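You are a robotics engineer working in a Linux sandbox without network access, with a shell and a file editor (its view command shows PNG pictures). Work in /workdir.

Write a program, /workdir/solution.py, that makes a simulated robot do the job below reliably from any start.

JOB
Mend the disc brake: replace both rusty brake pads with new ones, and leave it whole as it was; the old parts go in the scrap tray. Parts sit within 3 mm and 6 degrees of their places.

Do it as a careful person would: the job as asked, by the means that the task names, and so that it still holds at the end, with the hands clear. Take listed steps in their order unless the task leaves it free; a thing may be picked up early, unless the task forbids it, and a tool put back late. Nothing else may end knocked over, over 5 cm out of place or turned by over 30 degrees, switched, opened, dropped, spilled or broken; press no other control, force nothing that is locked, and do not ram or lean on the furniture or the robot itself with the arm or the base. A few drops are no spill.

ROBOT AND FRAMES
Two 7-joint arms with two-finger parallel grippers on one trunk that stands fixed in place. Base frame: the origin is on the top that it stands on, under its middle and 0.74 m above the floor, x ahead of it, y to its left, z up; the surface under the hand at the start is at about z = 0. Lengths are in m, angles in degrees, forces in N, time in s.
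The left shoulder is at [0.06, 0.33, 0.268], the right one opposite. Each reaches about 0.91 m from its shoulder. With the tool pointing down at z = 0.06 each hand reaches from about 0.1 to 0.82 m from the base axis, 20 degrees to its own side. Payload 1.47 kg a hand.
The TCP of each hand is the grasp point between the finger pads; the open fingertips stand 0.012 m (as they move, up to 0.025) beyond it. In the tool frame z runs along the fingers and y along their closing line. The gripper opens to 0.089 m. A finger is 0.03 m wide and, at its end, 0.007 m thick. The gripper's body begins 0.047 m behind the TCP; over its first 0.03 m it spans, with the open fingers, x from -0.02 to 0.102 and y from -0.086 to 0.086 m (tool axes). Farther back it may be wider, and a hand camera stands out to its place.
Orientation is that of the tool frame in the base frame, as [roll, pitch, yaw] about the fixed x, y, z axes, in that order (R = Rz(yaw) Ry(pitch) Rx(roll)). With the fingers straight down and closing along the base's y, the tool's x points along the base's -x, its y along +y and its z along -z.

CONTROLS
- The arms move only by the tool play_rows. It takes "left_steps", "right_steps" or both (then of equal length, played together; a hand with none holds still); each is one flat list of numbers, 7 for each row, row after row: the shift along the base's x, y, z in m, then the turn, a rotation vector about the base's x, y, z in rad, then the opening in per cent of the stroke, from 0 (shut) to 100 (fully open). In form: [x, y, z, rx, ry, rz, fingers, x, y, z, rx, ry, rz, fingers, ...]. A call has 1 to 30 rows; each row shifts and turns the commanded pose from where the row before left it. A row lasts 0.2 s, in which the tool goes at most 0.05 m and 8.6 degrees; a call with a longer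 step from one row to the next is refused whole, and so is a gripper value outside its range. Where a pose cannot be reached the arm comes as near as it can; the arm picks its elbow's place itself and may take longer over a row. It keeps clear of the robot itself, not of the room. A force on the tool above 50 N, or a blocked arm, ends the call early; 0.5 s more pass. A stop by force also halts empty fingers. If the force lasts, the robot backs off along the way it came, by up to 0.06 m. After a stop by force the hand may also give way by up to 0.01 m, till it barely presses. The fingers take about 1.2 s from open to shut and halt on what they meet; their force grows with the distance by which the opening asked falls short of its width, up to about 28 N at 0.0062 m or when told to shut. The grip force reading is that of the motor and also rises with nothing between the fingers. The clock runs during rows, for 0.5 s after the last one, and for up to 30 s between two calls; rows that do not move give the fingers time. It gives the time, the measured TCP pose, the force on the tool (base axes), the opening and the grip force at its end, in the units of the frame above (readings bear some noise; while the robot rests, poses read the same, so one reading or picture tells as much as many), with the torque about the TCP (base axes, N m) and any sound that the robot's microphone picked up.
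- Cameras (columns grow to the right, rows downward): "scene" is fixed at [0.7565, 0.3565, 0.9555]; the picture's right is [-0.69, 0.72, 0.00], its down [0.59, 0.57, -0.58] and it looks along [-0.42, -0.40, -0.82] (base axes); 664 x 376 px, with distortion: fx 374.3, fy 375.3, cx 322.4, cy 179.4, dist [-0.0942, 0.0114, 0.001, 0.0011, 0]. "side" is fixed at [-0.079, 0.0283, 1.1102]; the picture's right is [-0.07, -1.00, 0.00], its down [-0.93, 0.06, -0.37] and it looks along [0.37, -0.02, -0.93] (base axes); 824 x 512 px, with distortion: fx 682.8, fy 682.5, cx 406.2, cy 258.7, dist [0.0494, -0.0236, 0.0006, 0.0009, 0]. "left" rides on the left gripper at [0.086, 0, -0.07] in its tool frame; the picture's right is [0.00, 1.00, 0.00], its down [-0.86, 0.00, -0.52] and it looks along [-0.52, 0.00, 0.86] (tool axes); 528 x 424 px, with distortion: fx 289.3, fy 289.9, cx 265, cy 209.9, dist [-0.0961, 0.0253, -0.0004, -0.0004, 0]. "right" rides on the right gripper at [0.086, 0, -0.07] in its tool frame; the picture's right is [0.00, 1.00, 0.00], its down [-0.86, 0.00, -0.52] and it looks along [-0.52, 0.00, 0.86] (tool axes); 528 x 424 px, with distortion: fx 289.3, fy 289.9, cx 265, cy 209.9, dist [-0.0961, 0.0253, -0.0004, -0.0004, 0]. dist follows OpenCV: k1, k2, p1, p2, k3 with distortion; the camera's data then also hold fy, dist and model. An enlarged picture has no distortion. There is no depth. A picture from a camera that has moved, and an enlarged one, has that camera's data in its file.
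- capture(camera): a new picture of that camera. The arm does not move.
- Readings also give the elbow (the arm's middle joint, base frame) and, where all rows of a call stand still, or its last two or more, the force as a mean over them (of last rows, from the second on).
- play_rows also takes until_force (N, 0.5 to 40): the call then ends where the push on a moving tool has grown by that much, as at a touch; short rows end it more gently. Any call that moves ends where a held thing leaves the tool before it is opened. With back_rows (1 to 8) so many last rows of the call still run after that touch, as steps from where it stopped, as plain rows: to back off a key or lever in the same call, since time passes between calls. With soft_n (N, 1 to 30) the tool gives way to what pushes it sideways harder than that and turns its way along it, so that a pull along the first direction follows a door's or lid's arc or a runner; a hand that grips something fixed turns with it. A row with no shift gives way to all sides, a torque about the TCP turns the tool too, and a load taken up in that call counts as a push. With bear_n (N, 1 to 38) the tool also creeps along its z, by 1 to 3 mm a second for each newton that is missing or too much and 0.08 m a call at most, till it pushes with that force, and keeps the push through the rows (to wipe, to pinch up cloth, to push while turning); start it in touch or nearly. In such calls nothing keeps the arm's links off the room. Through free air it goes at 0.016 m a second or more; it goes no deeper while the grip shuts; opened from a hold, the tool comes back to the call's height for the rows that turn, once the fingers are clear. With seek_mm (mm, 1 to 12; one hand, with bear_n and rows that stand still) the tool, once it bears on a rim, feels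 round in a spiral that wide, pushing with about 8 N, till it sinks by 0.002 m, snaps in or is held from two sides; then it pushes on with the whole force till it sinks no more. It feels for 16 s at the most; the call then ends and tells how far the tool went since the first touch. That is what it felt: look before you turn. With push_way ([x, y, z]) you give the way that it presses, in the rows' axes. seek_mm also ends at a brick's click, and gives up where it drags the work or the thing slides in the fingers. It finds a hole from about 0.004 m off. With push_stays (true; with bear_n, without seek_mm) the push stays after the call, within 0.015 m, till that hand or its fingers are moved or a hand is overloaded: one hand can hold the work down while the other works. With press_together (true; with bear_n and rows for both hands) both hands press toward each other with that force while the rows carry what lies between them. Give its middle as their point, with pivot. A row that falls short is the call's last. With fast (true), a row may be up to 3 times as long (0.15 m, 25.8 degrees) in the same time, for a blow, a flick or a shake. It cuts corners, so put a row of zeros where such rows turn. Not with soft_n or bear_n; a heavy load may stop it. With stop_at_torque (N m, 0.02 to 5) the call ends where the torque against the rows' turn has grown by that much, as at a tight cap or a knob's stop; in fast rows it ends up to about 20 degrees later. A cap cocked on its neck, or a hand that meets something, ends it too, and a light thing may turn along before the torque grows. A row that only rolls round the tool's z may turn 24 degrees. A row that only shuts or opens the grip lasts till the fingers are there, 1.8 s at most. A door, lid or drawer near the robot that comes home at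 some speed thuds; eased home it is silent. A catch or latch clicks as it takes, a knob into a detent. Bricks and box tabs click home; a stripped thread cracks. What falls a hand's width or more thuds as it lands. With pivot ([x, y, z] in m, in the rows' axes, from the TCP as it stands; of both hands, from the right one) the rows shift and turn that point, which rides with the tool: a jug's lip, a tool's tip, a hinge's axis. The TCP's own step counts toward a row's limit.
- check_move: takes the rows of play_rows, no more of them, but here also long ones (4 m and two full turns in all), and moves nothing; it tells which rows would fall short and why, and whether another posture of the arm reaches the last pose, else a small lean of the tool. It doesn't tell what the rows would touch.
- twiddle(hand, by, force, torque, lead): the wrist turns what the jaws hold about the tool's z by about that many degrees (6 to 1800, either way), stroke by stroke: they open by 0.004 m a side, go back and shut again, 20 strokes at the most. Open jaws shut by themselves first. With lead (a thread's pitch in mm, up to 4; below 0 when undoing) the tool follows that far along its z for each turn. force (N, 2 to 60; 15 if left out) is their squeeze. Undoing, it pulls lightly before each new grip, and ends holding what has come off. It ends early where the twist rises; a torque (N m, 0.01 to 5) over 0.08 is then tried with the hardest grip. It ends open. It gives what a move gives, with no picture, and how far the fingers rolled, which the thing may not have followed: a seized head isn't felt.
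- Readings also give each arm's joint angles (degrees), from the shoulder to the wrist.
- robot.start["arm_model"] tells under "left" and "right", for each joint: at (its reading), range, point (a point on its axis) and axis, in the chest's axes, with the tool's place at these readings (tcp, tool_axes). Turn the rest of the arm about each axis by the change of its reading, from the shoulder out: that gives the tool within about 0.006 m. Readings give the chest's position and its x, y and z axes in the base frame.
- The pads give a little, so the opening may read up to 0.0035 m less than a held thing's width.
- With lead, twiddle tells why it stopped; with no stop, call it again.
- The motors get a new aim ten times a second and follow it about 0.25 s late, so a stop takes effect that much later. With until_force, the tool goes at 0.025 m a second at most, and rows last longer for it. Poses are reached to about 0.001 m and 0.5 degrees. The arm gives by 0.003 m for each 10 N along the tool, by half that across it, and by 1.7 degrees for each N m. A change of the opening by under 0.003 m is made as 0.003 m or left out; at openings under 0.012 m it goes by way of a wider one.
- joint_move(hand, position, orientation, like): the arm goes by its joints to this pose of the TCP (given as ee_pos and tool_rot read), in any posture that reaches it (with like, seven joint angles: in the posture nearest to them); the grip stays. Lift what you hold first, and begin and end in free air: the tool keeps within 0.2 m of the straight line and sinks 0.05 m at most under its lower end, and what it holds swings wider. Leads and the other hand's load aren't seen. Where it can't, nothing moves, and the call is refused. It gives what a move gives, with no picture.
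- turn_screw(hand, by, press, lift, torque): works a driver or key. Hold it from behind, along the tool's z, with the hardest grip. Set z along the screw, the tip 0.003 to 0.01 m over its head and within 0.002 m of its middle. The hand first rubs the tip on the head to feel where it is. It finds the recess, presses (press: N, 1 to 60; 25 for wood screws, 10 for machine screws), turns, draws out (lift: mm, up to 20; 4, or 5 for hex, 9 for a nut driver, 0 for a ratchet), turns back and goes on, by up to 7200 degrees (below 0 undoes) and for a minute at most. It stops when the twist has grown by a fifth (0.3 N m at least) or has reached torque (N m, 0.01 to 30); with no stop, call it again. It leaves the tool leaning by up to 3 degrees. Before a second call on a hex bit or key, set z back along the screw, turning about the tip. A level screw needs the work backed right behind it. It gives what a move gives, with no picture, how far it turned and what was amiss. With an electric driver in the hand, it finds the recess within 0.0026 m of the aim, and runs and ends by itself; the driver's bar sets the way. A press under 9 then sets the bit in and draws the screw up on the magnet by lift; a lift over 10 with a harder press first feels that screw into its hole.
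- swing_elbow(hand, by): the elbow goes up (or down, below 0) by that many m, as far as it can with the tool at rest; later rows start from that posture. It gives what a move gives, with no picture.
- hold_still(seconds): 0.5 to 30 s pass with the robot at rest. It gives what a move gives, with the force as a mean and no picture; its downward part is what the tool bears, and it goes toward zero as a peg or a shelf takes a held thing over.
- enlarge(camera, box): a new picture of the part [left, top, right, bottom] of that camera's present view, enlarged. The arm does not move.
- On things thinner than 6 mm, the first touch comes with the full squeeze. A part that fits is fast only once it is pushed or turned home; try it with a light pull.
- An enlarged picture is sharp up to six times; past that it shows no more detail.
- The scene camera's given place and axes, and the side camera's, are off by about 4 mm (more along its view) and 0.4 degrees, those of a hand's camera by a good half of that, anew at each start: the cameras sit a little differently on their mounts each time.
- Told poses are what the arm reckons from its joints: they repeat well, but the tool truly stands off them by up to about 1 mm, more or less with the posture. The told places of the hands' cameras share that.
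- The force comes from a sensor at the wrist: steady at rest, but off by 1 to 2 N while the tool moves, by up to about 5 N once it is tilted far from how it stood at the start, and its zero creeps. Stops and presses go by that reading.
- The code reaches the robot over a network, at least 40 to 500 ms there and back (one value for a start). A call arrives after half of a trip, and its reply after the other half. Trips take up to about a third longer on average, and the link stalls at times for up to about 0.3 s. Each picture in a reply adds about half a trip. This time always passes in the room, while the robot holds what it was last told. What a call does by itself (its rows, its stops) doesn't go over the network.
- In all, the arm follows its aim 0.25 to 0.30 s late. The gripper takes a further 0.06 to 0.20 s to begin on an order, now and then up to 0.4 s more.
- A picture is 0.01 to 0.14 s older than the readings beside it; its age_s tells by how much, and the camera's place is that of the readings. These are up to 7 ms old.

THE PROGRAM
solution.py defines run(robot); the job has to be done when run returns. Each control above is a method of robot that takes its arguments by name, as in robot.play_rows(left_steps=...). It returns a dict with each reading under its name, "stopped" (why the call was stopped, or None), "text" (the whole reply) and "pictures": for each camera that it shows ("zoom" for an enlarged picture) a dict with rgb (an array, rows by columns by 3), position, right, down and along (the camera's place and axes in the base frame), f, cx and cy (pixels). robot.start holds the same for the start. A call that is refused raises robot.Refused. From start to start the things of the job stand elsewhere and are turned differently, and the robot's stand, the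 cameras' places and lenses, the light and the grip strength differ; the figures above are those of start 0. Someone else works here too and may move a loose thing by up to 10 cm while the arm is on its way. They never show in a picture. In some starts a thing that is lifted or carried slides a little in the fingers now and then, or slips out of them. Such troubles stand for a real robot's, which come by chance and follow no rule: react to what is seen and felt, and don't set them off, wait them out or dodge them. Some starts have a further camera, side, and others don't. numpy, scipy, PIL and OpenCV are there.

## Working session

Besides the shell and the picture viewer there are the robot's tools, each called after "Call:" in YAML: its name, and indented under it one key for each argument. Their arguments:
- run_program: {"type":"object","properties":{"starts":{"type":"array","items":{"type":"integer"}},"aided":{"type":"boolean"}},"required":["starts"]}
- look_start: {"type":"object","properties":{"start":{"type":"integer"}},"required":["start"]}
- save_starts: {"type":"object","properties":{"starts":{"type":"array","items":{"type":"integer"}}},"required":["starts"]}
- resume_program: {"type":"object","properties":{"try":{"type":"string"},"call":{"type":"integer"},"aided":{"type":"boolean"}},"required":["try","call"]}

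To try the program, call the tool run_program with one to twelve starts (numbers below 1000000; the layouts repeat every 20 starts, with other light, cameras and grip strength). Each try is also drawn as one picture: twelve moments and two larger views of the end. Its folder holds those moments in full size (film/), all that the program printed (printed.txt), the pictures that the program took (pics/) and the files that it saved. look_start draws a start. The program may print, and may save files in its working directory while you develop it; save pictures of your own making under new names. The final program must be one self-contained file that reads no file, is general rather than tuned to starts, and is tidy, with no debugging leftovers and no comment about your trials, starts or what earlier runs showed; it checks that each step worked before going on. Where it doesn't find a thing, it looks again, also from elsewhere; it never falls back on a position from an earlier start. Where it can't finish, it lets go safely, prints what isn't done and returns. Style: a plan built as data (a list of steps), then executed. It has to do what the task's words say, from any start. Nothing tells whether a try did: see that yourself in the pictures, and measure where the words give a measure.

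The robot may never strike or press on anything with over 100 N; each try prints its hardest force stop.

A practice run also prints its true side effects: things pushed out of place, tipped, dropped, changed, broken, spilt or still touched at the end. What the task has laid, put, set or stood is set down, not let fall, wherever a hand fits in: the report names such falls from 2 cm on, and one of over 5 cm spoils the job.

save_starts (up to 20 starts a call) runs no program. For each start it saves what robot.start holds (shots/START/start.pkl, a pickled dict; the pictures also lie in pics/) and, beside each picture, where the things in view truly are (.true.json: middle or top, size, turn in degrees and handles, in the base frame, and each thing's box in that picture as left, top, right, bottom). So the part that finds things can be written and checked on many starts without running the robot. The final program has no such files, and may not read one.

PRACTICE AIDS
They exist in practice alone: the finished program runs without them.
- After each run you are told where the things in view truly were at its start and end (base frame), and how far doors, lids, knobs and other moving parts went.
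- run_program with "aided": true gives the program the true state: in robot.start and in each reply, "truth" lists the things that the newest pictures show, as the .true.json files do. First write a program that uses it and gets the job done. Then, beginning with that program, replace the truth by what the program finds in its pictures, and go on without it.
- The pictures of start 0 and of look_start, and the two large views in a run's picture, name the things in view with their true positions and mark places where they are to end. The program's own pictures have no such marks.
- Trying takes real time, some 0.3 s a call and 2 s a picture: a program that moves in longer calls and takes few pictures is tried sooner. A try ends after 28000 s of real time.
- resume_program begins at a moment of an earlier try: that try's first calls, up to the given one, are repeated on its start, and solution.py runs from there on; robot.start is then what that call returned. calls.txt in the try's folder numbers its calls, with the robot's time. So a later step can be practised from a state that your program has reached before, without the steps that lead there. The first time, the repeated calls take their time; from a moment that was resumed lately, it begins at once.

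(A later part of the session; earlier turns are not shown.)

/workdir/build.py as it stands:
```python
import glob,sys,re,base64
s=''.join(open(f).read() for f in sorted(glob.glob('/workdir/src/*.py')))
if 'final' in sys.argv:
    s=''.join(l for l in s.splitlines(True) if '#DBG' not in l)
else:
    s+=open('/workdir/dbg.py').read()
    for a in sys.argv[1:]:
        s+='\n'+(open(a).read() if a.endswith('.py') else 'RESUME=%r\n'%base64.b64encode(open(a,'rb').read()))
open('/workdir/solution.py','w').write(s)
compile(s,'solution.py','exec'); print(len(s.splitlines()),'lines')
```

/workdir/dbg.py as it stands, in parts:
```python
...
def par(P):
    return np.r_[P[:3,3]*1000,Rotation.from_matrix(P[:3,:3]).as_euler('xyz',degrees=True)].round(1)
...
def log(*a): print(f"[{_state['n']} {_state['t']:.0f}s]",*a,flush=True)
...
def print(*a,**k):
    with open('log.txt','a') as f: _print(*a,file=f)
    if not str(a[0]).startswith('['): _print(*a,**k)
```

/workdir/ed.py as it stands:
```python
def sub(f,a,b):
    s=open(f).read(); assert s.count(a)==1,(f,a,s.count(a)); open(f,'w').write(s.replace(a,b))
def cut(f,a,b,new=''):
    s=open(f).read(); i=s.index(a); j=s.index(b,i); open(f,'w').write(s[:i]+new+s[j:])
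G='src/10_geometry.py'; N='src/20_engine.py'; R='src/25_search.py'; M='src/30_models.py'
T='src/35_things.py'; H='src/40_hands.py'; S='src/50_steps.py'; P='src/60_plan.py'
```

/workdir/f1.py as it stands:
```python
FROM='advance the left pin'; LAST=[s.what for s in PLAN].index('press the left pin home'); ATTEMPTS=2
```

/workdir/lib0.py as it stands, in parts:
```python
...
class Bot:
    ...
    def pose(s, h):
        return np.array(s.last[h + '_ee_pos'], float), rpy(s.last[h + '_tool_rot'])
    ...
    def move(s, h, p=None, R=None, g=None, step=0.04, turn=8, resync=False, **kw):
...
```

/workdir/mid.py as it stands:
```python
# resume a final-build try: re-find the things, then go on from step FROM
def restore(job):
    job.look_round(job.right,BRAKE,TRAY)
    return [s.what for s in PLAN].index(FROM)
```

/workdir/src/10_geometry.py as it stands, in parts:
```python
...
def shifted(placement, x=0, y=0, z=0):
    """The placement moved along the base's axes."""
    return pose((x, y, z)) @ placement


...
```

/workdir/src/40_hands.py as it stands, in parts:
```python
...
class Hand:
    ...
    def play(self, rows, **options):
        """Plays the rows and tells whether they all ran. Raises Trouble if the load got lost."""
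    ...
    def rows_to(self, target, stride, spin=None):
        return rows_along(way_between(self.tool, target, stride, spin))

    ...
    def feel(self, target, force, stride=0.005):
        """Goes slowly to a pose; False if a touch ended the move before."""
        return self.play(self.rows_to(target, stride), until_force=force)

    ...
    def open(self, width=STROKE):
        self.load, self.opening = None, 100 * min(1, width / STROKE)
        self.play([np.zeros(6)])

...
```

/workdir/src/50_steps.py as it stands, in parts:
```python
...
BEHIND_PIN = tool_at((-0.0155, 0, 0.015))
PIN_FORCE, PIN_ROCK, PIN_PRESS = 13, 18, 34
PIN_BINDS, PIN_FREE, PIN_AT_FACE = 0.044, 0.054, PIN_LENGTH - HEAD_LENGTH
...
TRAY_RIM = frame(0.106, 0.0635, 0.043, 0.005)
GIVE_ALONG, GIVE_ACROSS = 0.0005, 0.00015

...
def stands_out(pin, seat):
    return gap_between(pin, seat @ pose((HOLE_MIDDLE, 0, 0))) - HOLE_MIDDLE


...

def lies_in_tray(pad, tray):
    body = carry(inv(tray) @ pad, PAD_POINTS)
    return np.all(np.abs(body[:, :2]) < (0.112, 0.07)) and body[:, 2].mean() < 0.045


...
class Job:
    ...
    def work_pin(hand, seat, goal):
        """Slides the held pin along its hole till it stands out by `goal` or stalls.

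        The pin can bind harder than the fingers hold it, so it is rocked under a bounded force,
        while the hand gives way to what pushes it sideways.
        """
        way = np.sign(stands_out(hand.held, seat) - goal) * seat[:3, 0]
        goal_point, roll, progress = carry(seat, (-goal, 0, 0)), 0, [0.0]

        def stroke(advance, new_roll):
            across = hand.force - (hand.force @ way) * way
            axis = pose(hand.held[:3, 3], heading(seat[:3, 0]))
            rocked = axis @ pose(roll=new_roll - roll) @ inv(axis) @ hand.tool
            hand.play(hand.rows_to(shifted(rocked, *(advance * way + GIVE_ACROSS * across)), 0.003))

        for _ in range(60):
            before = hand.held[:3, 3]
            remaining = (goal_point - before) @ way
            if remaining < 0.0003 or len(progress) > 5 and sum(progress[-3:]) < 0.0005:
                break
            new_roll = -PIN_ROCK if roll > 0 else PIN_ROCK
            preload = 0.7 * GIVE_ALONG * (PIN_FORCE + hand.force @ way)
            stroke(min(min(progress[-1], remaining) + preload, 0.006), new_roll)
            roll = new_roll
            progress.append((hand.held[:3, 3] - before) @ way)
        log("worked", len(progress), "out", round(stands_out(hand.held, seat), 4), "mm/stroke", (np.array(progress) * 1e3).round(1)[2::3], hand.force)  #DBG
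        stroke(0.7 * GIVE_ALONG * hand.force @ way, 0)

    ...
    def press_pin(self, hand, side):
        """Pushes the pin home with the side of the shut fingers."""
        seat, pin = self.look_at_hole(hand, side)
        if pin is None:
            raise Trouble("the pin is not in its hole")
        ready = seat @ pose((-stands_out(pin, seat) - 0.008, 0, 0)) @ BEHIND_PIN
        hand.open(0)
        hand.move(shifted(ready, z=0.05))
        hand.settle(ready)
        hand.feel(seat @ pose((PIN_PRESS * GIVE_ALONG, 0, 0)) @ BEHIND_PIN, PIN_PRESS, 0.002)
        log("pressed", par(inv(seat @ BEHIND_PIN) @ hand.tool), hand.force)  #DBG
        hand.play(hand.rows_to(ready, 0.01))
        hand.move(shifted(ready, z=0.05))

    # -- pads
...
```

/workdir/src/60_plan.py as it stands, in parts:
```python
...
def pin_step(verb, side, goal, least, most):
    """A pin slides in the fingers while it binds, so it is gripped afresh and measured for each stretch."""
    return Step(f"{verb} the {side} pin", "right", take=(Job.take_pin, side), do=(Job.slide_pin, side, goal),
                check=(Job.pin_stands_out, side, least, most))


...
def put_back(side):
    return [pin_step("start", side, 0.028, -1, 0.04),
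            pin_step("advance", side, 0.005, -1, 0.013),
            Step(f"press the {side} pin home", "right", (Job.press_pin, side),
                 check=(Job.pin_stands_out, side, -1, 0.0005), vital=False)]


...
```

```bash
cd /workdir && python3 - <<'EOF'
from ed import *
cut(S,'''        hand.feel(seat @ pose((PIN_PRESS * GIVE_ALONG, 0, 0))''','''        log("pressed"''','''        for _ in range(20):
            missing = PIN_PRESS + hand.force @ way
            log("press", par(inv(seat @ BEHIND_PIN) @ hand.tool), hand.force)  #DBG
            if missing < 2 or (hand.tool - seat @ BEHIND_PIN)[:3, 3] @ way > 0.006:
                break
            hand.play([(*(min(0.005, GIVE_ALONG * missing) * way + giving_way(hand, way)), 0, 0, 0)])
''')
sub(S,'''        ready = seat @ pose((-stands_out(pin, seat) - 0.008, 0, 0)) @ BEHIND_PIN
''','''        ready, way = seat @ pose((-stands_out(pin, seat) - 0.008, 0, 0)) @ BEHIND_PIN, seat[:3, 0]
''')
sub(S,'''        hand.play(hand.rows_to(ready, 0.01))
        hand.move(shifted(ready, z=0.05))
''','''        hand.play(hand.rows_to(shifted(ready, *(-GIVE_ALONG * PIN_PRESS * way)), 0.01))
        hand.move(shifted(ready, z=0.05))
''')
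sub(S,'PIN_FORCE, PIN_ROCK, PIN_PRESS = 13, 18, 34','PIN_FORCE, PIN_ROCK, PIN_PRESS = 13, 18, 44')
sub(S,'GIVE_ALONG, GIVE_ACROSS = 0.0005, 0.00015','GIVE_ALONG, GIVE_ACROSS = 0.00035, 0.00015')
sub(S,'preload = 0.7 * GIVE_ALONG *','preload = GIVE_ALONG *')
sub(S,'stroke(0.7 * GIVE_ALONG *','stroke(GIVE_ALONG *')
sub(S,'''            across = hand.force - (hand.force @ way) * way
''','')
sub(S,'*(advance * way + GIVE_ACROSS * across))','*(advance * way + giving_way(hand, way)))')
sub(S,'''def lies_in_tray(pad, tray):''','''def giving_way(hand, way):
    """The shift that relieves the hand of what pushes it across its way."""
    return GIVE_ACROSS * (hand.force - (hand.force @ way) * way)


def lies_in_tray(pad, tray):''')
sub(P,'pin_step("advance", side, 0.005, -1, 0.013)','pin_step("advance", side, 0.003, -1, 0.008)')
EOF
python3 build.py mid.py f1.py
```

```text
1646 lines
```

Call:
resume_program:
  try: "042_start105"
  call: 369
  aided: true

```text
start 105: the program ran to its end; ended at 552 s after 50 calls; force stops 0; side effects: none; picture: runs/045_start105/film.png
truly, at the start (base frame, m): new brake pad middle [0.201, 0.245, 0.067], turned -80.0 degrees; new brake pad middle [0.266, 0.256, 0.067], turned 100.0 degrees; retaining pin middle [0.378, 0.053, 0.15], turned -90.0 degrees; retaining pin middle [0.378, -0.003, 0.15], turned -90.0 degrees; rusty brake pad middle [0.372, 0.025, 0.153], turned -90.0 degrees; rusty brake pad middle [0.408, 0.025, 0.153], turned 90.0 degrees; scrap tray inside top [0.495, -0.268, 0.004], turned -51.0 degrees; pin dish middle [0.27, -0.24, 0.006], turned -90.0 degrees; scrap tray middle [0.495, -0.268, 0.023], turned -51.0 degrees; pad holder middle [0.226, 0.249, 0.014], turned -80.0 degrees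; leaflet middle [0.552, 0.365, 0.133], turned -79.0 degrees
truly, at the end (base frame, m): new brake pad middle [0.408, 0.025, 0.153], turned 90.0 degrees; new brake pad middle [0.372, 0.025, 0.153], turned -90.0 degrees; retaining pin middle [0.378, 0.053, 0.15], turned -90.0 degrees; retaining pin middle [0.31, -0.004, 0.145], turned -88.0 degrees; rusty brake pad middle [0.511, -0.288, 0.012], turned -140.0 degrees; rusty brake pad middle [0.474, -0.243, 0.026], turned 39.0 degrees; scrap tray inside top [0.495, -0.268, 0.004], turned -51.0 degrees; pad holder middle [0.226, 0.249, 0.014], turned -80.0 degrees; pin dish middle [0.27, -0.24, 0.006], turned -90.0 degrees; scrap tray middle [0.495, -0.268, 0.023], turned -51.0 degrees; leaflet middle [0.552, 0.365, 0.133], turned -79.0 degrees
Done.
```

```bash
cd /workdir && grep -v "   find" runs/045_start105/log.txt | cut -c1-190
```

```text
[3 495s] calibration right [-0.9371 -2.325   2.9824] 1.0
[4 495s] == advance the left pin
[6 499s] brake right [389.2  22.4   0.7  -0.3  -0.1  -0.2] 0.9158415841584159
[6 499s] pin in hole 0.0123 out 0.0115 [-11.5  -0.1  -0.1   0.    0.    0. ] 0.9375
[22 524s] worked 9 out 0.0028 mm/stroke [1.  1.3 1.6] [-13.3  -0.5   1.2]
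[29 532s] brake right [389.1  23.7   0.2  -0.   -0.1  -0. ] 0.9257425742574258
[29 532s] pin in hole 0.0053 out 0.0049 [-4.9 -0.6 -0.1  0.   0.   0.3] 1.0
[29 532s] == press the left pin home
[31 533s] brake right [388.7  24.1  -0.3   0.1   0.2  -0. ] 0.9603960396039604
[31 533s] pin in hole 0.006 out 0.0055 [-5.4 -0.8 -0.1  0.   0.   0.5] 1.0
[36 539s] press [13.2 -0.7  0.1  0.1  0.3  0.2] [-1.4  0.  -0.5]
[37 540s] press [ 8.  -0.1  0.1  0.1  0.4  0.2] [-1.3 -0.3 -0.4]
[38 541s] press [ 4.9 -0.4  0.5  0.2  0.4  0.1] [-4.7 -0.1  0.1]
[39 542s] press [ 4.7  0.2  0.4  0.3  0.7 -0.3] [-13.2   0.2   1.2]
[40 542s] press [ 4.2  1.1  0.7  0.4  1.  -0.5] [-21.7  -2.5   4.2]
[41 543s] press [-0.5  0.9  0.4  0.4  1.  -0.5] [-21.5  -2.2   3.2]
[42 544s] press [-2.1  1.   0.1  0.6  1.3 -0.7] [-28.1  -2.5   4.2]
[43 545s] press [-2.2  0.9  0.   0.7  1.6 -0.9] [-37.3  -4.9   7.7]
[44 545s] press [-2.2  0.9  0.   0.8  1.7 -1.2] [-39.2  -2.5   5.9]
[45 546s] press [-2.3  0.9 -0.1  0.9  1.9 -1.3] [-42.6  -2.6   5.1]
[45 546s] pressed [-2.3  0.9 -0.1  0.9  1.9 -1.3] [-42.6  -2.6   5.1]
[50 552s] brake right [389.1  23.8   0.2  -0.   -0.2  -0. ] 0.9108910891089109
[50 552s] pin in hole -0.0007 out -0.0016 [ 1.6 -0.1 -0.   0.   0.  -0.8] 0.890625
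Done.
```

```bash
cd /workdir && sed -i '/log("press", /d' src/50_steps.py && python3 build.py && df -h /workdir | tail -1 && du -sh runs && cat > sm.py <<'EOF'
import sys,glob,re,collections
# summary of retries and margins in logged runs
for d in sorted(sum((glob.glob(f'runs/{r}_*') for r in sys.argv[1:]),[])):
    L=open(d+'/log.txt').read().splitlines()
    steps=collections.Counter(l.split('== ')[1] for l in L if '] == ' in l and 'clear' not in l)
    rep={k:v for k,v in steps.items() if v>1}
    msgs=collections.Counter(l for l in L if not l.startswith('[') and l!='Done.')
    def lo(tag): 
        v=[float(l.split()[-1]) for l in L if '] '+tag in l]; return round(min(v),2) if v else None
    outs=[]; cur=''
    for l in L:
        if '] == ' in l:
            if cur.startswith('press') : outs.append(last)
            cur=l.split('== ')[1]
        if 'pin in hole' in l: last=float(l.split(' out ')[1].split()[0])
    strokes=max([int(l.split('worked ')[1].split()[0]) for l in L if '] worked' in l] or [0])
    print(d[5:],L[-1][:40],'cal',lo('calibration'),'brake',lo('brake'),'pin',lo('pin in hole'),'pad',lo('pad in hand'),'home',outs,'strokes',strokes,'downs',sum('pad down' in l for l in L),rep or '',dict(msgs) or '')
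EOF
```

```text
1638 lines
/dev/vda        252G  5.1G   77G   7% /
3.6G	runs
```

Call:
run_program:
  starts: [110,111,112,113,114,115,116,117,118,119,120,121]

```text
start 110: the program ran to its end; ended at 648 s after 442 calls; force stops 0; side effects: none; picture: runs/046_start110/film.png
truly, at the start (base frame, m): new brake pad middle [0.366, 0.224, 0.067], turned -93.0 degrees; new brake pad middle [0.432, 0.221, 0.067], turned 87.0 degrees; retaining pin middle [0.378, -0.047, 0.15], turned -90.0 degrees; retaining pin middle [0.378, -0.103, 0.15], turned -90.0 degrees; rusty brake pad middle [0.372, -0.075, 0.153], turned -90.0 degrees; rusty brake pad middle [0.408, -0.075, 0.153], turned 90.0 degrees; scrap tray inside top [0.494, -0.338, 0.004], turned -83.0 degrees; pad holder middle [0.392, 0.223, 0.014], turned -93.0 degrees; pin dish middle [0.27, -0.34, 0.006], turned -90.0 degrees; scrap tray middle [0.494, -0.338, 0.023], turned -83.0 degrees; leaflet middle [0.662, 0.205, 0.133], turned -87.0 degrees
truly, at the end (base frame, m): new brake pad middle [0.408, -0.076, 0.153], turned 90.0 degrees; new brake pad middle [0.372, -0.075, 0.153], turned -90.0 degrees; retaining pin middle [0.378, -0.047, 0.15], turned -90.0 degrees; retaining pin middle [0.378, -0.103, 0.15], turned -90.0 degrees; rusty brake pad middle [0.496, -0.368, 0.012], turned -177.0 degrees; rusty brake pad middle [0.488, -0.301, 0.024], turned 7.0 degrees; scrap tray inside top [0.494, -0.338, 0.004], turned -83.0 degrees; pin dish middle [0.27, -0.34, 0.006], turned -90.0 degrees
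Done.

start 111: the program ran to its end; ended at 613 s after 444 calls; force stops 0; side effects: none; picture: runs/046_start111/film.png
truly, at the start (base frame, m): new brake pad middle [0.212, 0.263, 0.067], turned -73.0 degrees; new brake pad middle [0.275, 0.282, 0.067], turned 107.0 degrees; retaining pin middle [0.378, 0.053, 0.15], turned -90.0 degrees; retaining pin middle [0.378, -0.003, 0.15], turned -90.0 degrees; rusty brake pad middle [0.372, 0.025, 0.153], turned -90.0 degrees; rusty brake pad middle [0.408, 0.025, 0.153], turned 90.0 degrees; scrap tray inside top [0.519, -0.26, 0.004], turned -56.0 degrees
truly, at the end (base frame, m): new brake pad middle [0.408, 0.024, 0.153], turned 90.0 degrees; new brake pad middle [0.372, 0.024, 0.153], turned -90.0 degrees; retaining pin middle [0.378, 0.053, 0.15], turned -90.0 degrees; retaining pin middle [0.378, -0.003, 0.15], turned -90.0 degrees; rusty brake pad middle [0.536, -0.284, 0.012], turned -146.0 degrees; rusty brake pad middle [0.5, -0.236, 0.025], turned 34.0 degrees; scrap tray inside top [0.519, -0.26, 0.004], turned -56.0 degrees; leaflet middle [0.565, 0.359, 0.133], turned -78.0 degrees
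Done.

start 112: the program ran to its end; ended at 600 s after 419 calls; force stops 0; side effects: none; picture: runs/046_start112/film.png
truly, at the start (base frame, m): new brake pad middle [0.205, 0.109, 0.067], turned -67.0 degrees; new brake pad middle [0.266, 0.134, 0.067], turned 113.0 degrees; retaining pin middle [0.378, -0.047, 0.15], turned -90.0 degrees; retaining pin middle [0.378, -0.103, 0.15], turned -90.0 degrees; rusty brake pad middle [0.372, -0.075, 0.153], turned -90.0 degrees; rusty brake pad middle [0.408, -0.075, 0.153], turned 90.0 degrees; scrap tray inside top [0.539, -0.332, 0.004], turned -99.0 degrees; leaflet middle [0.631, 0.219, 0.133], turned -99.0 degrees; pin dish middle [0.27, -0.34, 0.006], turned -90.0 degrees; pad holder middle [0.229, 0.119, 0.014], turned -67.0 degrees
truly, at the end (base frame, m): new brake pad middle [0.408, -0.076, 0.153], turned 90.0 degrees; new brake pad middle [0.372, -0.076, 0.153], turned -90.0 degrees; retaining pin middle [0.378, -0.047, 0.15], turned -90.0 degrees; retaining pin middle [0.378, -0.103, 0.15], turned -90.0 degrees; rusty brake pad middle [0.533, -0.356, 0.012], turned 170.0 degrees; rusty brake pad middle [0.542, -0.297, 0.025], turned -10.0 degrees; scrap tray inside top [0.539, -0.332, 0.004], turned -99.0 degrees; pin dish middle [0.27, -0.34, 0.006], turned -90.0 degrees
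Done.

start 113: the program ran to its end; ended at 621 s after 423 calls; force stops 0; side effects: none; picture: runs/046_start113/film.png
truly, at the start (base frame, m): new brake pad middle [0.322, 0.277, 0.067], turned -67.0 degrees; new brake pad middle [0.383, 0.302, 0.067], turned 113.0 degrees; retaining pin middle [0.328, 0.003, 0.15], turned -90.0 degrees; retaining pin middle [0.328, -0.053, 0.15], turned -90.0 degrees; rusty brake pad middle [0.322, -0.025, 0.153], turned -90.0 degrees; rusty brake pad middle [0.358, -0.025, 0.153], turned 90.0 degrees; scrap tray inside top [0.372, -0.363, 0.004], turned -87.0 degrees; leaflet middle [0.574, 0.263, 0.133], turned -86.0 degrees; pad holder middle [0.346, 0.287, 0.014], turned -67.0 degrees
truly, at the end (base frame, m): new brake pad middle [0.358, -0.025, 0.153], turned 90.0 degrees; new brake pad middle [0.322, -0.025, 0.153], turned -90.0 degrees; retaining pin middle [0.328, 0.003, 0.15], turned -90.0 degrees; retaining pin middle [0.328, -0.053, 0.15], turned -90.0 degrees; rusty brake pad middle [0.374, -0.39, 0.012], turned -176.0 degrees; rusty brake pad middle [0.37, -0.33, 0.025], turned 4.0 degrees; scrap tray inside top [0.372, -0.363, 0.004], turned -87.0 degrees; scrap tray middle [0.372, -0.363, 0.023], turned -87.0 degrees; pad holder middle [0.346, 0.287, 0.014], turned -67.0 degrees
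Done.

start 114: the program ran to its end; ended at 736 s after 438 calls; force stops 0; side effects: none; picture: runs/046_start114/film.png
truly, at the start (base frame, m): new brake pad middle [0.28, 0.275, 0.067], turned -105.0 degrees; new brake pad middle [0.343, 0.257, 0.067], turned 75.0 degrees; retaining pin middle [0.378, 0.053, 0.15], turned -90.0 degrees; retaining pin middle [0.378, -0.003, 0.15], turned -90.0 degrees; rusty brake pad middle [0.372, 0.025, 0.153], turned -90.0 degrees; rusty brake pad middle [0.408, 0.025, 0.153], turned 90.0 degrees; scrap tray inside top [0.433, -0.277, 0.004], turned -107.0 degrees; pad holder middle [0.305, 0.268, 0.014], turned -105.0 degrees; scrap tray middle [0.433, -0.277, 0.023], turned -107.0 degrees; pin dish middle [0.27, -0.24, 0.006], turned -90.0 degrees
truly, at the end (base frame, m): new brake pad middle [0.408, 0.024, 0.153], turned 90.0 degrees; new brake pad middle [0.372, 0.026, 0.153], turned -90.0 degrees; retaining pin middle [0.378, 0.053, 0.15], turned -90.0 degrees; retaining pin middle [0.378, -0.003, 0.15], turned -90.0 degrees; rusty brake pad middle [0.426, -0.302, 0.012], turned 164.0 degrees; rusty brake pad middle [0.443, -0.245, 0.025], turned -16.0 degrees; scrap tray inside top [0.433, -0.277, 0.004], turned -107.0 degrees
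Done.

start 115: the program ran to its end; ended at 670 s after 438 calls; force stops 0; side effects: none; picture: runs/046_start115/film.png
truly, at the start (base frame, m): new brake pad middle [0.262, 0.361, 0.067], turned -121.0 degrees; new brake pad middle [0.318, 0.327, 0.067], turned 59.0 degrees; retaining pin middle [0.328, 0.103, 0.15], turned -90.0 degrees; retaining pin middle [0.328, 0.047, 0.15], turned -90.0 degrees; rusty brake pad middle [0.322, 0.075, 0.153], turned -90.0 degrees; rusty brake pad middle [0.358, 0.075, 0.153], turned 90.0 degrees; scrap tray inside top [0.506, -0.093, 0.004], turned -89.0 degrees; pad holder middle [0.284, 0.348, 0.014], turned -121.0 degrees; leaflet middle [0.587, 0.434, 0.133], turned -77.0 degrees; scrap tray middle [0.506, -0.093, 0.023], turned -89.0 degrees
truly, at the end (base frame, m): new brake pad middle [0.359, 0.074, 0.153], turned 90.0 degrees; new brake pad middle [0.322, 0.075, 0.153], turned -90.0 degrees; retaining pin middle [0.328, 0.103, 0.15], turned -90.0 degrees; retaining pin middle [0.328, 0.047, 0.15], turned -90.0 degrees; rusty brake pad middle [0.504, -0.119, 0.012], turned -179.0 degrees; rusty brake pad middle [0.504, -0.058, 0.025], turned 1.0 degrees; scrap tray inside top [0.506, -0.092, 0.004], turned -89.0 degrees; pad holder middle [0.284, 0.348, 0.014], turned -121.0 degrees
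Done.

start 116: the program ran to its end; ended at 529 s after 402 calls; force stops 0; side effects: none; picture: runs/046_start116/film.png
truly, at the start (base frame, m): new brake pad middle [0.236, 0.216, 0.067], turned -119.0 degrees; new brake pad middle [0.294, 0.183, 0.067], turned 61.0 degrees; retaining pin middle [0.278, -0.047, 0.15], turned -90.0 degrees; retaining pin middle [0.278, -0.103, 0.15], turned -90.0 degrees; rusty brake pad middle [0.272, -0.075, 0.153], turned -90.0 degrees; rusty brake pad middle [0.308, -0.075, 0.153], turned 90.0 degrees; scrap tray inside top [0.427, -0.338, 0.004], turned -99.0 degrees; leaflet middle [0.501, 0.243, 0.133], turned -82.0 degrees; pad holder middle [0.259, 0.203, 0.014], turned -119.0 degrees; scrap tray middle [0.427, -0.338, 0.023], turned -99.0 degrees
truly, at the end (base frame, m): new brake pad middle [0.308, -0.076, 0.153], turned 90.0 degrees; new brake pad middle [0.271, -0.075, 0.153], turned -90.0 degrees; retaining pin middle [0.278, -0.047, 0.15], turned -90.0 degrees; retaining pin middle [0.278, -0.103, 0.15], turned -90.0 degrees; rusty brake pad middle [0.422, -0.365, 0.012], turned 171.0 degrees; rusty brake pad middle [0.431, -0.305, 0.025], turned -9.0 degrees; scrap tray inside top [0.427, -0.338, 0.004], turned -99.0 degrees; pin dish middle [0.17, -0.34, 0.006], turned -90.0 degrees
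Done.

start 117: the program ran to its end; ended at 699 s after 463 calls; force stops 0; side effects: none; picture: runs/046_start117/film.png
truly, at the start (base frame, m): new brake pad middle [0.177, 0.226, 0.067], turned -107.0 degrees; new brake pad middle [0.241, 0.207, 0.067], turned 73.0 degrees; retaining pin middle [0.328, 0.053, 0.15], turned -90.0 degrees; retaining pin middle [0.328, -0.003, 0.15], turned -90.0 degrees; rusty brake pad middle [0.322, 0.025, 0.153], turned -90.0 degrees; rusty brake pad middle [0.358, 0.025, 0.153], turned 90.0 degrees; scrap tray inside top [0.397, -0.289, 0.004], turned -112.0 degrees; leaflet middle [0.599, 0.271, 0.133], turned -95.0 degrees; pad holder middle [0.202, 0.219, 0.014], turned -107.0 degrees
truly, at the end (base frame, m): new brake pad middle [0.358, 0.024, 0.153], turned 90.0 degrees; new brake pad middle [0.322, 0.024, 0.153], turned -90.0 degrees; retaining pin middle [0.328, 0.053, 0.15], turned -90.0 degrees; retaining pin middle [0.328, -0.003, 0.15], turned -90.0 degrees; rusty brake pad middle [0.387, -0.312, 0.012], turned 158.0 degrees; rusty brake pad middle [0.409, -0.258, 0.026], turned -22.0 degrees; scrap tray inside top [0.397, -0.289, 0.004], turned -112.0 degrees
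Done.

start 118: the program ran to its end; ended at 699 s after 482 calls; force stops 0; side effects: none; picture: runs/046_start118/film.png
truly, at the start (base frame, m): new brake pad middle [0.191, 0.18, 0.067], turned -53.0 degrees; new brake pad middle [0.243, 0.22, 0.067], turned 127.0 degrees; retaining pin middle [0.378, 0.053, 0.15], turned -90.0 degrees; retaining pin middle [0.378, -0.003, 0.15], turned -90.0 degrees; rusty brake pad middle [0.372, 0.025, 0.153], turned -90.0 degrees; rusty brake pad middle [0.408, 0.025, 0.153], turned 90.0 degrees; scrap tray inside top [0.506, -0.278, 0.004], turned -66.0 degrees; pad holder middle [0.211, 0.196, 0.014], turned -53.0 degrees; pin dish middle [0.27, -0.24, 0.006], turned -90.0 degrees; scrap tray middle [0.506, -0.278, 0.023], turned -66.0 degrees; leaflet middle [0.616, 0.328, 0.133], turned -74.0 degrees
truly, at the end (base frame, m): new brake pad middle [0.408, 0.024, 0.153], turned 90.0 degrees; new brake pad middle [0.372, 0.024, 0.153], turned -90.0 degrees; retaining pin middle [0.378, 0.053, 0.15], turned -90.0 degrees; retaining pin middle [0.378, -0.003, 0.15], turned -90.0 degrees; rusty brake pad middle [0.516, -0.301, 0.012], turned -155.0 degrees; rusty brake pad middle [0.49, -0.247, 0.025], turned 25.0 degrees; scrap tray inside top [0.506, -0.278, 0.004], turned -66.0 degrees
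Done.

start 119: the program ran to its end; ended at 718 s after 481 calls; force stops 0; side effects: none; picture: runs/046_start119/film.png
truly, at the start (base frame, m): new brake pad middle [0.245, 0.284, 0.067], turned -109.0 degrees; new brake pad middle [0.307, 0.262, 0.067], turned 71.0 degrees; retaining pin middle [0.378, 0.053, 0.15], turned -90.0 degrees; retaining pin middle [0.378, -0.003, 0.15], turned -90.0 degrees; rusty brake pad middle [0.372, 0.025, 0.153], turned -90.0 degrees; rusty brake pad middle [0.408, 0.025, 0.153], turned 90.0 degrees; scrap tray inside top [0.508, -0.285, 0.004], turned -61.0 degrees; pin dish middle [0.27, -0.24, 0.006], turned -90.0 degrees; pad holder middle [0.269, 0.275, 0.014], turned -109.0 degrees; scrap tray middle [0.508, -0.285, 0.023], turned -61.0 degrees; leaflet middle [0.612, 0.258, 0.133], turned -94.0 degrees
truly, at the end (base frame, m): new brake pad middle [0.408, 0.025, 0.153], turned 90.0 degrees; new brake pad middle [0.372, 0.025, 0.153], turned -90.0 degrees; retaining pin middle [0.378, 0.053, 0.15], turned -90.0 degrees; retaining pin middle [0.378, -0.003, 0.15], turned -90.0 degrees; rusty brake pad middle [0.522, -0.309, 0.012], turned -151.0 degrees; rusty brake pad middle [0.491, -0.255, 0.025], turned 30.0 degrees; scrap tray inside top [0.508, -0.285, 0.004], turned -61.0 degrees; pad holder middle [0.269, 0.275, 0.014], turned -109.0 degrees
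Done.

start 120: the program ran to its end; ended at 622 s after 432 calls; force stops 0; side effects: none; picture: runs/046_start120/film.png
truly, at the start (base frame, m): new brake pad middle [0.278, 0.202, 0.067], turned -108.0 degrees; new brake pad middle [0.341, 0.181, 0.067], turned 72.0 degrees; retaining pin middle [0.378, -0.047, 0.15], turned -90.0 degrees; retaining pin middle [0.378, -0.103, 0.15], turned -90.0 degrees; rusty brake pad middle [0.372, -0.075, 0.153], turned -90.0 degrees; rusty brake pad middle [0.408, -0.075, 0.153], turned 90.0 degrees; scrap tray inside top [0.436, -0.372, 0.004], turned -95.0 degrees; pin dish middle [0.27, -0.34, 0.006], turned -90.0 degrees; leaflet middle [0.61, 0.217, 0.133], turned -74.0 degrees; scrap tray middle [0.436, -0.372, 0.023], turned -95.0 degrees; pad holder middle [0.303, 0.193, 0.014], turned -108.0 degrees
truly, at the end (base frame, m): new brake pad middle [0.408, -0.075, 0.153], turned 90.0 degrees; new brake pad middle [0.372, -0.075, 0.153], turned -90.0 degrees; retaining pin middle [0.378, -0.047, 0.15], turned -90.0 degrees; retaining pin middle [0.378, -0.103, 0.15], turned -90.0 degrees; rusty brake pad middle [0.436, -0.396, 0.012], turned 176.0 degrees; rusty brake pad middle [0.439, -0.34, 0.026], turned -5.0 degrees; scrap tray inside top [0.436, -0.372, 0.004], turned -95.0 degrees; pin dish middle [0.27, -0.34, 0.006], turned -90.0 degrees; scrap tray middle [0.436, -0.372, 0.023], turned -95.0 degrees
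Done.

start 121: the program ran to its end; ended at 757 s after 434 calls; force stops 0; side effects: none; picture: runs/046_start121/film.png
truly, at the start (base frame, m): new brake pad middle [0.194, 0.218, 0.067], turned -54.0 degrees; new brake pad middle [0.248, 0.256, 0.067], turned 126.0 degrees; retaining pin middle [0.378, 0.103, 0.15], turned -90.0 degrees; retaining pin middle [0.378, 0.047, 0.15], turned -90.0 degrees; rusty brake pad middle [0.372, 0.075, 0.153], turned -90.0 degrees; rusty brake pad middle [0.408, 0.075, 0.153], turned 90.0 degrees; scrap tray inside top [0.496, -0.245, 0.004], turned -107.0 degrees; pad holder middle [0.215, 0.233, 0.014], turned -54.0 degrees; scrap tray middle [0.496, -0.245, 0.023], turned -107.0 degrees; brake fluid bottle middle [0.71, -0.245, 0.109], turned -98.0 degrees; pin dish middle [0.27, -0.19, 0.006], turned -90.0 degrees
truly, at the end (base frame, m): new brake pad middle [0.408, 0.074, 0.153], turned 90.0 degrees; new brake pad middle [0.372, 0.074, 0.153], turned -90.0 degrees; retaining pin middle [0.378, 0.103, 0.15], turned -90.0 degrees; retaining pin middle [0.378, 0.047, 0.15], turned -90.0 degrees; rusty brake pad middle [0.489, -0.269, 0.012], turned 163.0 degrees; rusty brake pad middle [0.506, -0.213, 0.025], turned -17.0 degrees; scrap tray inside top [0.496, -0.245, 0.004], turned -107.0 degrees
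Done.
```

```bash
cd /workdir && python3 sm.py 046
```

```text
046_start110 Done. cal 0.88 brake 0.92 pin 0.71 pad 0.9 home [-0.0007, -0.0011] strokes 15 downs 4  
046_start111 Done. cal 0.91 brake 0.91 pin 0.71 pad 0.62 home [-0.001, -0.0015] strokes 14 downs 6  
046_start112 Done. cal 0.94 brake 0.91 pin 0.89 pad 0.92 home [-0.001, -0.0009] strokes 11 downs 4  
046_start113 Done. cal 0.93 brake 0.9 pin 0.67 pad 0.86 home [-0.0012, -0.0014] strokes 12 downs 4  
046_start114 Done. cal 0.88 brake 0.91 pin 0.78 pad 0.83 home [-0.0013, -0.0015] strokes 14 downs 4  
046_start115 Done. cal 0.94 brake 0.91 pin 0.89 pad 0.87 home [-0.0011, -0.0011] strokes 14 downs 6  
046_start116 Done. cal 0.97 brake 0.88 pin 0.73 pad 0.83 home [-0.0013, -0.0012] strokes 11 downs 4  
046_start117 Done. cal 0.95 brake 0.93 pin 0.88 pad 0.84 home [-0.0013, -0.001] strokes 17 downs 5  
046_start118 Done. cal 0.92 brake 0.91 pin 0.73 pad 0.92 home [-0.0009, -0.0014] strokes 17 downs 4 {'advance the left pin': 2} 
046_start119 Done. cal 0.93 brake 0.9 pin 0.8 pad 0.87 home [-0.0018, -0.0016] strokes 18 downs 4 {'advance the right pin': 2} 
046_start120 Done. cal 0.9 brake 0.91 pin 0.7 pad 0.9 home [-0.0011, -0.0009] strokes 14 downs 4  
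046_start121 Done. cal 0.92 brake 0.92 pin 0.73 pad 0.89 home [-0.0009, -0.0014] strokes 11 downs 4  
```

Call:
run_program:
  starts: [1202,1303,1404,1505,1606,1707,1808,1909,2010,2111,2212,2313]

```text
start 1202: the program ran to its end; ended at 680 s after 429 calls; force stops 0; side effects: none; picture: runs/047_start1202/film.png
truly, at the start (base frame, m): new brake pad middle [0.329, 0.284, 0.067], turned -77.0 degrees; new brake pad middle [0.393, 0.299, 0.067], turned 103.0 degrees; retaining pin middle [0.378, 0.053, 0.15], turned -90.0 degrees; retaining pin middle [0.378, -0.003, 0.15], turned -90.0 degrees; rusty brake pad middle [0.372, 0.025, 0.153], turned -90.0 degrees; rusty brake pad middle [0.408, 0.025, 0.153], turned 90.0 degrees; scrap tray inside top [0.48, -0.287, 0.004], turned -94.0 degrees; pin dish middle [0.27, -0.24, 0.006], turned -90.0 degrees; scrap tray middle [0.48, -0.287, 0.023], turned -94.0 degrees; pad holder middle [0.354, 0.29, 0.014], turned -77.0 degrees
truly, at the end (base frame, m): new brake pad middle [0.409, 0.024, 0.153], turned 90.0 degrees; new brake pad middle [0.372, 0.025, 0.153], turned -90.0 degrees; retaining pin middle [0.378, 0.053, 0.15], turned -90.0 degrees; retaining pin middle [0.378, -0.003, 0.15], turned -90.0 degrees; rusty brake pad middle [0.477, -0.311, 0.012], turned 176.0 degrees; rusty brake pad middle [0.481, -0.253, 0.026], turned -3.0 degrees; scrap tray inside top [0.48, -0.287, 0.004], turned -94.0 degrees; pad holder middle [0.354, 0.29, 0.014], turned -77.0 degrees
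Done.

start 1303: the program ran to its end; ended at 616 s after 446 calls; force stops 0; side effects: none; picture: runs/047_start1303/film.png
truly, at the start (base frame, m): new brake pad middle [0.239, 0.283, 0.067], turned -97.0 degrees; new brake pad middle [0.305, 0.275, 0.067], turned 83.0 degrees; retaining pin middle [0.328, 0.053, 0.15], turned -90.0 degrees; retaining pin middle [0.328, -0.003, 0.15], turned -90.0 degrees; rusty brake pad middle [0.322, 0.025, 0.153], turned -90.0 degrees; rusty brake pad middle [0.358, 0.025, 0.153], turned 90.0 degrees; scrap tray inside top [0.418, -0.277, 0.004], turned -104.0 degrees; pad holder middle [0.265, 0.28, 0.014], turned -97.0 degrees; leaflet middle [0.532, 0.385, 0.133], turned -69.0 degrees
truly, at the end (base frame, m): new brake pad middle [0.358, 0.024, 0.153], turned 90.0 degrees; new brake pad middle [0.322, 0.024, 0.153], turned -90.0 degrees; retaining pin middle [0.328, 0.053, 0.15], turned -90.0 degrees; retaining pin middle [0.328, -0.003, 0.15], turned -90.0 degrees; rusty brake pad middle [0.411, -0.301, 0.012], turned 166.0 degrees; rusty brake pad middle [0.425, -0.243, 0.026], turned -14.0 degrees; scrap tray inside top [0.418, -0.277, 0.004], turned -104.0 degrees; leaflet middle [0.532, 0.385, 0.133], turned -69.0 degrees; pad holder middle [0.265, 0.28, 0.014], turned -97.0 degrees
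Done.

start 1404: the program ran to its end; ended at 611 s after 438 calls; force stops 0; side effects: none; picture: runs/047_start1404/film.png
truly, at the start (base frame, m): new brake pad middle [0.361, 0.34, 0.067], turned -53.0 degrees; new brake pad middle [0.414, 0.38, 0.067], turned 127.0 degrees; retaining pin middle [0.378, 0.103, 0.15], turned -90.0 degrees; retaining pin middle [0.378, 0.047, 0.15], turned -90.0 degrees; rusty brake pad middle [0.372, 0.075, 0.153], turned -90.0 degrees; rusty brake pad middle [0.408, 0.075, 0.153], turned 90.0 degrees; scrap tray inside top [0.459, -0.257, 0.004], turned -85.0 degrees; pad holder middle [0.382, 0.356, 0.014], turned -53.0 degrees; leaflet middle [0.666, 0.417, 0.133], turned -85.0 degrees; scrap tray middle [0.459, -0.257, 0.023], turned -85.0 degrees; brake fluid bottle middle [0.71, -0.245, 0.109], turned -98.0 degrees
truly, at the end (base frame, m): new brake pad middle [0.408, 0.075, 0.153], turned 90.0 degrees; new brake pad middle [0.372, 0.074, 0.153], turned -90.0 degrees; retaining pin middle [0.378, 0.103, 0.15], turned -90.0 degrees; retaining pin middle [0.378, 0.047, 0.15], turned -90.0 degrees; rusty brake pad middle [0.461, -0.282, 0.012], turned -175.0 degrees; rusty brake pad middle [0.456, -0.225, 0.026], turned 5.0 degrees; scrap tray inside top [0.459, -0.257, 0.004], turned -85.0 degrees; pad holder middle [0.382, 0.356, 0.014], turned -53.0 degrees
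Done.

start 1505: the program ran to its end; ended at 681 s after 458 calls; force stops 0; side effects: none; picture: runs/047_start1505/film.png
truly, at the start (base frame, m): new brake pad middle [0.201, 0.245, 0.067], turned -80.0 degrees; new brake pad middle [0.266, 0.256, 0.067], turned 100.0 degrees; retaining pin middle [0.378, 0.053, 0.15], turned -90.0 degrees; retaining pin middle [0.378, -0.003, 0.15], turned -90.0 degrees; rusty brake pad middle [0.372, 0.025, 0.153], turned -90.0 degrees; rusty brake pad middle [0.408, 0.025, 0.153], turned 90.0 degrees; scrap tray inside top [0.495, -0.268, 0.004], turned -51.0 degrees; pad holder middle [0.226, 0.249, 0.014], turned -80.0 degrees; leaflet middle [0.552, 0.365, 0.133], turned -79.0 degrees
truly, at the end (base frame, m): new brake pad middle [0.409, 0.024, 0.153], turned 90.0 degrees; new brake pad middle [0.372, 0.025, 0.153], turned -90.0 degrees; retaining pin middle [0.378, 0.053, 0.15], turned -90.0 degrees; retaining pin middle [0.378, -0.003, 0.15], turned -90.0 degrees; rusty brake pad middle [0.511, -0.288, 0.012], turned -140.0 degrees; rusty brake pad middle [0.473, -0.242, 0.025], turned 40.0 degrees; scrap tray inside top [0.495, -0.268, 0.004], turned -51.0 degrees; leaflet middle [0.552, 0.365, 0.133], turned -79.0 degrees
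Done.

start 1606: the program ran to its end; ended at 778 s after 459 calls; force stops 0; side effects: none; picture: runs/047_start1606/film.png
truly, at the start (base frame, m): new brake pad middle [0.174, 0.239, 0.067], turned -75.0 degrees; new brake pad middle [0.238, 0.256, 0.067], turned 105.0 degrees; retaining pin middle [0.328, 0.003, 0.15], turned -90.0 degrees; retaining pin middle [0.328, -0.053, 0.15], turned -90.0 degrees; rusty brake pad middle [0.322, -0.025, 0.153], turned -90.0 degrees; rusty brake pad middle [0.358, -0.025, 0.153], turned 90.0 degrees; scrap tray inside top [0.438, -0.355, 0.004], turned -74.0 degrees; pin dish middle [0.22, -0.29, 0.006], turned -90.0 degrees; scrap tray middle [0.438, -0.355, 0.023], turned -74.0 degrees; leaflet middle [0.563, 0.306, 0.133], turned -78.0 degrees; brake fluid bottle middle [0.66, -0.345, 0.109], turned -98.0 degrees
truly, at the end (base frame, m): new brake pad middle [0.358, -0.025, 0.153], turned 90.0 degrees; new brake pad middle [0.322, -0.025, 0.153], turned -90.0 degrees; retaining pin middle [0.328, 0.003, 0.15], turned -90.0 degrees; retaining pin middle [0.328, -0.053, 0.15], turned -90.0 degrees; rusty brake pad middle [0.445, -0.38, 0.012], turned -164.0 degrees; rusty brake pad middle [0.428, -0.322, 0.025], turned 15.0 degrees; scrap tray inside top [0.438, -0.355, 0.004], turned -74.0 degrees
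Done.

start 1707: the program ran to its end; ended at 630 s after 438 calls; force stops 0; side effects: none; picture: runs/047_start1707/film.png
truly, at the start (base frame, m): new brake pad middle [0.218, 0.186, 0.067], turned -55.0 degrees; new brake pad middle [0.272, 0.224, 0.067], turned 125.0 degrees; retaining pin middle [0.378, -0.047, 0.15], turned -90.0 degrees; retaining pin middle [0.378, -0.103, 0.15], turned -90.0 degrees; rusty brake pad middle [0.372, -0.075, 0.153], turned -90.0 degrees; rusty brake pad middle [0.408, -0.075, 0.153], turned 90.0 degrees; scrap tray inside top [0.44, -0.349, 0.004], turned -89.0 degrees; leaflet middle [0.568, 0.242, 0.133], turned -78.0 degrees; pad holder middle [0.239, 0.201, 0.014], turned -55.0 degrees; scrap tray middle [0.44, -0.349, 0.023], turned -89.0 degrees; pin dish middle [0.27, -0.34, 0.006], turned -90.0 degrees
truly, at the end (base frame, m): new brake pad middle [0.408, -0.076, 0.153], turned 90.0 degrees; new brake pad middle [0.372, -0.076, 0.153], turned -90.0 degrees; retaining pin middle [0.378, -0.047, 0.15], turned -90.0 degrees; retaining pin middle [0.378, -0.103, 0.15], turned -90.0 degrees; rusty brake pad middle [0.44, -0.373, 0.012], turned -179.0 degrees; rusty brake pad middle [0.438, -0.313, 0.025], turned 1.0 degrees; scrap tray inside top [0.44, -0.349, 0.004], turned -89.0 degrees; pin dish middle [0.27, -0.34, 0.006], turned -90.0 degrees
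Done.

start 1808: the program ran to its end; ended at 603 s after 443 calls; force stops 0; side effects: none; picture: runs/047_start1808/film.png
truly, at the start (base frame, m): new brake pad middle [0.222, 0.266, 0.067], turned -113.0 degrees; new brake pad middle [0.283, 0.24, 0.067], turned 67.0 degrees; retaining pin middle [0.378, 0.053, 0.15], turned -90.0 degrees; retaining pin middle [0.378, -0.003, 0.15], turned -90.0 degrees; rusty brake pad middle [0.372, 0.025, 0.153], turned -90.0 degrees; rusty brake pad middle [0.408, 0.025, 0.153], turned 90.0 degrees; scrap tray inside top [0.421, -0.313, 0.004], turned -83.0 degrees; pad holder middle [0.246, 0.255, 0.014], turned -113.0 degrees; leaflet middle [0.615, 0.347, 0.133], turned -92.0 degrees
truly, at the end (base frame, m): new brake pad middle [0.409, 0.025, 0.153], turned 90.0 degrees; new brake pad middle [0.372, 0.025, 0.153], turned -90.0 degrees; retaining pin middle [0.378, 0.053, 0.15], turned -90.0 degrees; retaining pin middle [0.378, -0.003, 0.15], turned -90.0 degrees; rusty brake pad middle [0.424, -0.337, 0.012], turned -173.0 degrees; rusty brake pad middle [0.417, -0.28, 0.026], turned 7.0 degrees; scrap tray inside top [0.421, -0.313, 0.004], turned -83.0 degrees
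Done.

start 1909: the program ran to its end; ended at 619 s after 421 calls; force stops 0; side effects: none; picture: runs/047_start1909/film.png
truly, at the start (base frame, m): new brake pad middle [0.291, 0.283, 0.067], turned -115.0 degrees; new brake pad middle [0.351, 0.255, 0.067], turned 65.0 degrees; retaining pin middle [0.328, 0.003, 0.15], turned -90.0 degrees; retaining pin middle [0.328, -0.053, 0.15], turned -90.0 degrees; rusty brake pad middle [0.322, -0.025, 0.153], turned -90.0 degrees; rusty brake pad middle [0.358, -0.025, 0.153], turned 90.0 degrees; scrap tray inside top [0.435, -0.313, 0.004], turned -61.0 degrees; pad holder middle [0.315, 0.272, 0.014], turned -115.0 degrees; leaflet middle [0.567, 0.335, 0.133], turned -90.0 degrees
truly, at the end (base frame, m): new brake pad middle [0.358, -0.026, 0.153], turned 90.0 degrees; new brake pad middle [0.322, -0.026, 0.153], turned -90.0 degrees; retaining pin middle [0.328, 0.003, 0.15], turned -90.0 degrees; retaining pin middle [0.328, -0.053, 0.15], turned -90.0 degrees; rusty brake pad middle [0.448, -0.336, 0.012], turned -150.0 degrees; rusty brake pad middle [0.418, -0.285, 0.025], turned 29.0 degrees; scrap tray inside top [0.435, -0.313, 0.004], turned -61.0 degrees
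Done.

start 2010: the program ran to its end; ended at 645 s after 463 calls; force stops 0; side effects: none; picture: runs/047_start2010/film.png
truly, at the start (base frame, m): new brake pad middle [0.366, 0.224, 0.067], turned -93.0 degrees; new brake pad middle [0.432, 0.221, 0.067], turned 87.0 degrees; retaining pin middle [0.378, -0.047, 0.15], turned -90.0 degrees; retaining pin middle [0.378, -0.103, 0.15], turned -90.0 degrees; rusty brake pad middle [0.372, -0.075, 0.153], turned -90.0 degrees; rusty brake pad middle [0.408, -0.075, 0.153], turned 90.0 degrees; scrap tray inside top [0.494, -0.338, 0.004], turned -83.0 degrees; pad holder middle [0.392, 0.223, 0.014], turned -93.0 degrees
truly, at the end (base frame, m): new brake pad middle [0.408, -0.076, 0.153], turned 90.0 degrees; new brake pad middle [0.372, -0.076, 0.153], turned -90.0 degrees; retaining pin middle [0.378, -0.047, 0.15], turned -90.0 degrees; retaining pin middle [0.378, -0.103, 0.15], turned -90.0 degrees; rusty brake pad middle [0.495, -0.363, 0.012], turned -173.0 degrees; rusty brake pad middle [0.489, -0.305, 0.026], turned 7.0 degrees; scrap tray inside top [0.494, -0.338, 0.004], turned -83.0 degrees; pin dish middle [0.27, -0.34, 0.006], turned -90.0 degrees
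Done.

start 2111: the program ran to its end; ended at 684 s after 424 calls; force stops 0; side effects: none; picture: runs/047_start2111/film.png
truly, at the start (base frame, m): new brake pad middle [0.212, 0.263, 0.067], turned -73.0 degrees; new brake pad middle [0.275, 0.282, 0.067], turned 107.0 degrees; retaining pin middle [0.378, 0.053, 0.15], turned -90.0 degrees; retaining pin middle [0.378, -0.003, 0.15], turned -90.0 degrees; rusty brake pad middle [0.372, 0.025, 0.153], turned -90.0 degrees; rusty brake pad middle [0.408, 0.025, 0.153], turned 90.0 degrees; scrap tray inside top [0.519, -0.26, 0.004], turned -56.0 degrees; pin dish middle [0.27, -0.24, 0.006], turned -90.0 degrees; scrap tray middle [0.519, -0.26, 0.023], turned -56.0 degrees; pad holder middle [0.237, 0.27, 0.014], turned -73.0 degrees
truly, at the end (base frame, m): new brake pad middle [0.408, 0.025, 0.153], turned 90.0 degrees; new brake pad middle [0.372, 0.024, 0.153], turned -90.0 degrees; retaining pin middle [0.378, 0.053, 0.15], turned -90.0 degrees; retaining pin middle [0.378, -0.003, 0.15], turned -89.0 degrees; rusty brake pad middle [0.533, -0.282, 0.012], turned -146.0 degrees; rusty brake pad middle [0.499, -0.234, 0.025], turned 34.0 degrees; scrap tray inside top [0.519, -0.26, 0.004], turned -56.0 degrees; leaflet middle [0.565, 0.359, 0.133], turned -78.0 degrees
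Done.

start 2212: the program ran to its end; ended at 768 s after 471 calls; force stops 0; side effects: none; picture: runs/047_start2212/film.png
truly, at the start (base frame, m): new brake pad middle [0.205, 0.109, 0.067], turned -67.0 degrees; new brake pad middle [0.266, 0.134, 0.067], turned 113.0 degrees; retaining pin middle [0.378, -0.047, 0.15], turned -90.0 degrees; retaining pin middle [0.378, -0.103, 0.15], turned -90.0 degrees; rusty brake pad middle [0.372, -0.075, 0.153], turned -90.0 degrees; rusty brake pad middle [0.408, -0.075, 0.153], turned 90.0 degrees; scrap tray inside top [0.538, -0.332, 0.004], turned -99.0 degrees; pad holder middle [0.229, 0.119, 0.014], turned -67.0 degrees; leaflet middle [0.631, 0.219, 0.133], turned -99.0 degrees; pin dish middle [0.27, -0.34, 0.006], turned -90.0 degrees
truly, at the end (base frame, m): new brake pad middle [0.408, -0.075, 0.153], turned 90.0 degrees; new brake pad middle [0.372, -0.075, 0.153], turned -90.0 degrees; retaining pin middle [0.378, -0.047, 0.15], turned -90.0 degrees; retaining pin middle [0.378, -0.103, 0.15], turned -90.0 degrees; rusty brake pad middle [0.533, -0.358, 0.012], turned 171.0 degrees; rusty brake pad middle [0.542, -0.3, 0.026], turned -9.0 degrees; scrap tray inside top [0.539, -0.332, 0.004], turned -99.0 degrees; pin dish middle [0.27, -0.34, 0.006], turned -90.0 degrees
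Done.

start 2313: the program ran to its end; ended at 578 s after 420 calls; force stops 0; side effects: none; picture: runs/047_start2313/film.png
truly, at the start (base frame, m): new brake pad middle [0.322, 0.277, 0.067], turned -67.0 degrees; new brake pad middle [0.383, 0.302, 0.067], turned 113.0 degrees; retaining pin middle [0.328, 0.003, 0.15], turned -90.0 degrees; retaining pin middle [0.328, -0.053, 0.15], turned -90.0 degrees; rusty brake pad middle [0.322, -0.025, 0.153], turned -90.0 degrees; rusty brake pad middle [0.358, -0.025, 0.153], turned 90.0 degrees; scrap tray inside top [0.372, -0.363, 0.004], turned -87.0 degrees; pad holder middle [0.346, 0.287, 0.014], turned -67.0 degrees; leaflet middle [0.574, 0.263, 0.133], turned -86.0 degrees
truly, at the end (base frame, m): new brake pad middle [0.358, -0.025, 0.153], turned 90.0 degrees; new brake pad middle [0.322, -0.026, 0.153], turned -90.0 degrees; retaining pin middle [0.328, 0.003, 0.15], turned -90.0 degrees; retaining pin middle [0.328, -0.053, 0.15], turned -90.0 degrees; rusty brake pad middle [0.374, -0.391, 0.012], turned -176.0 degrees; rusty brake pad middle [0.369, -0.331, 0.025], turned 3.0 degrees; scrap tray inside top [0.372, -0.363, 0.004], turned -87.0 degrees; scrap tray middle [0.372, -0.363, 0.023], turned -87.0 degrees
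Done.
```

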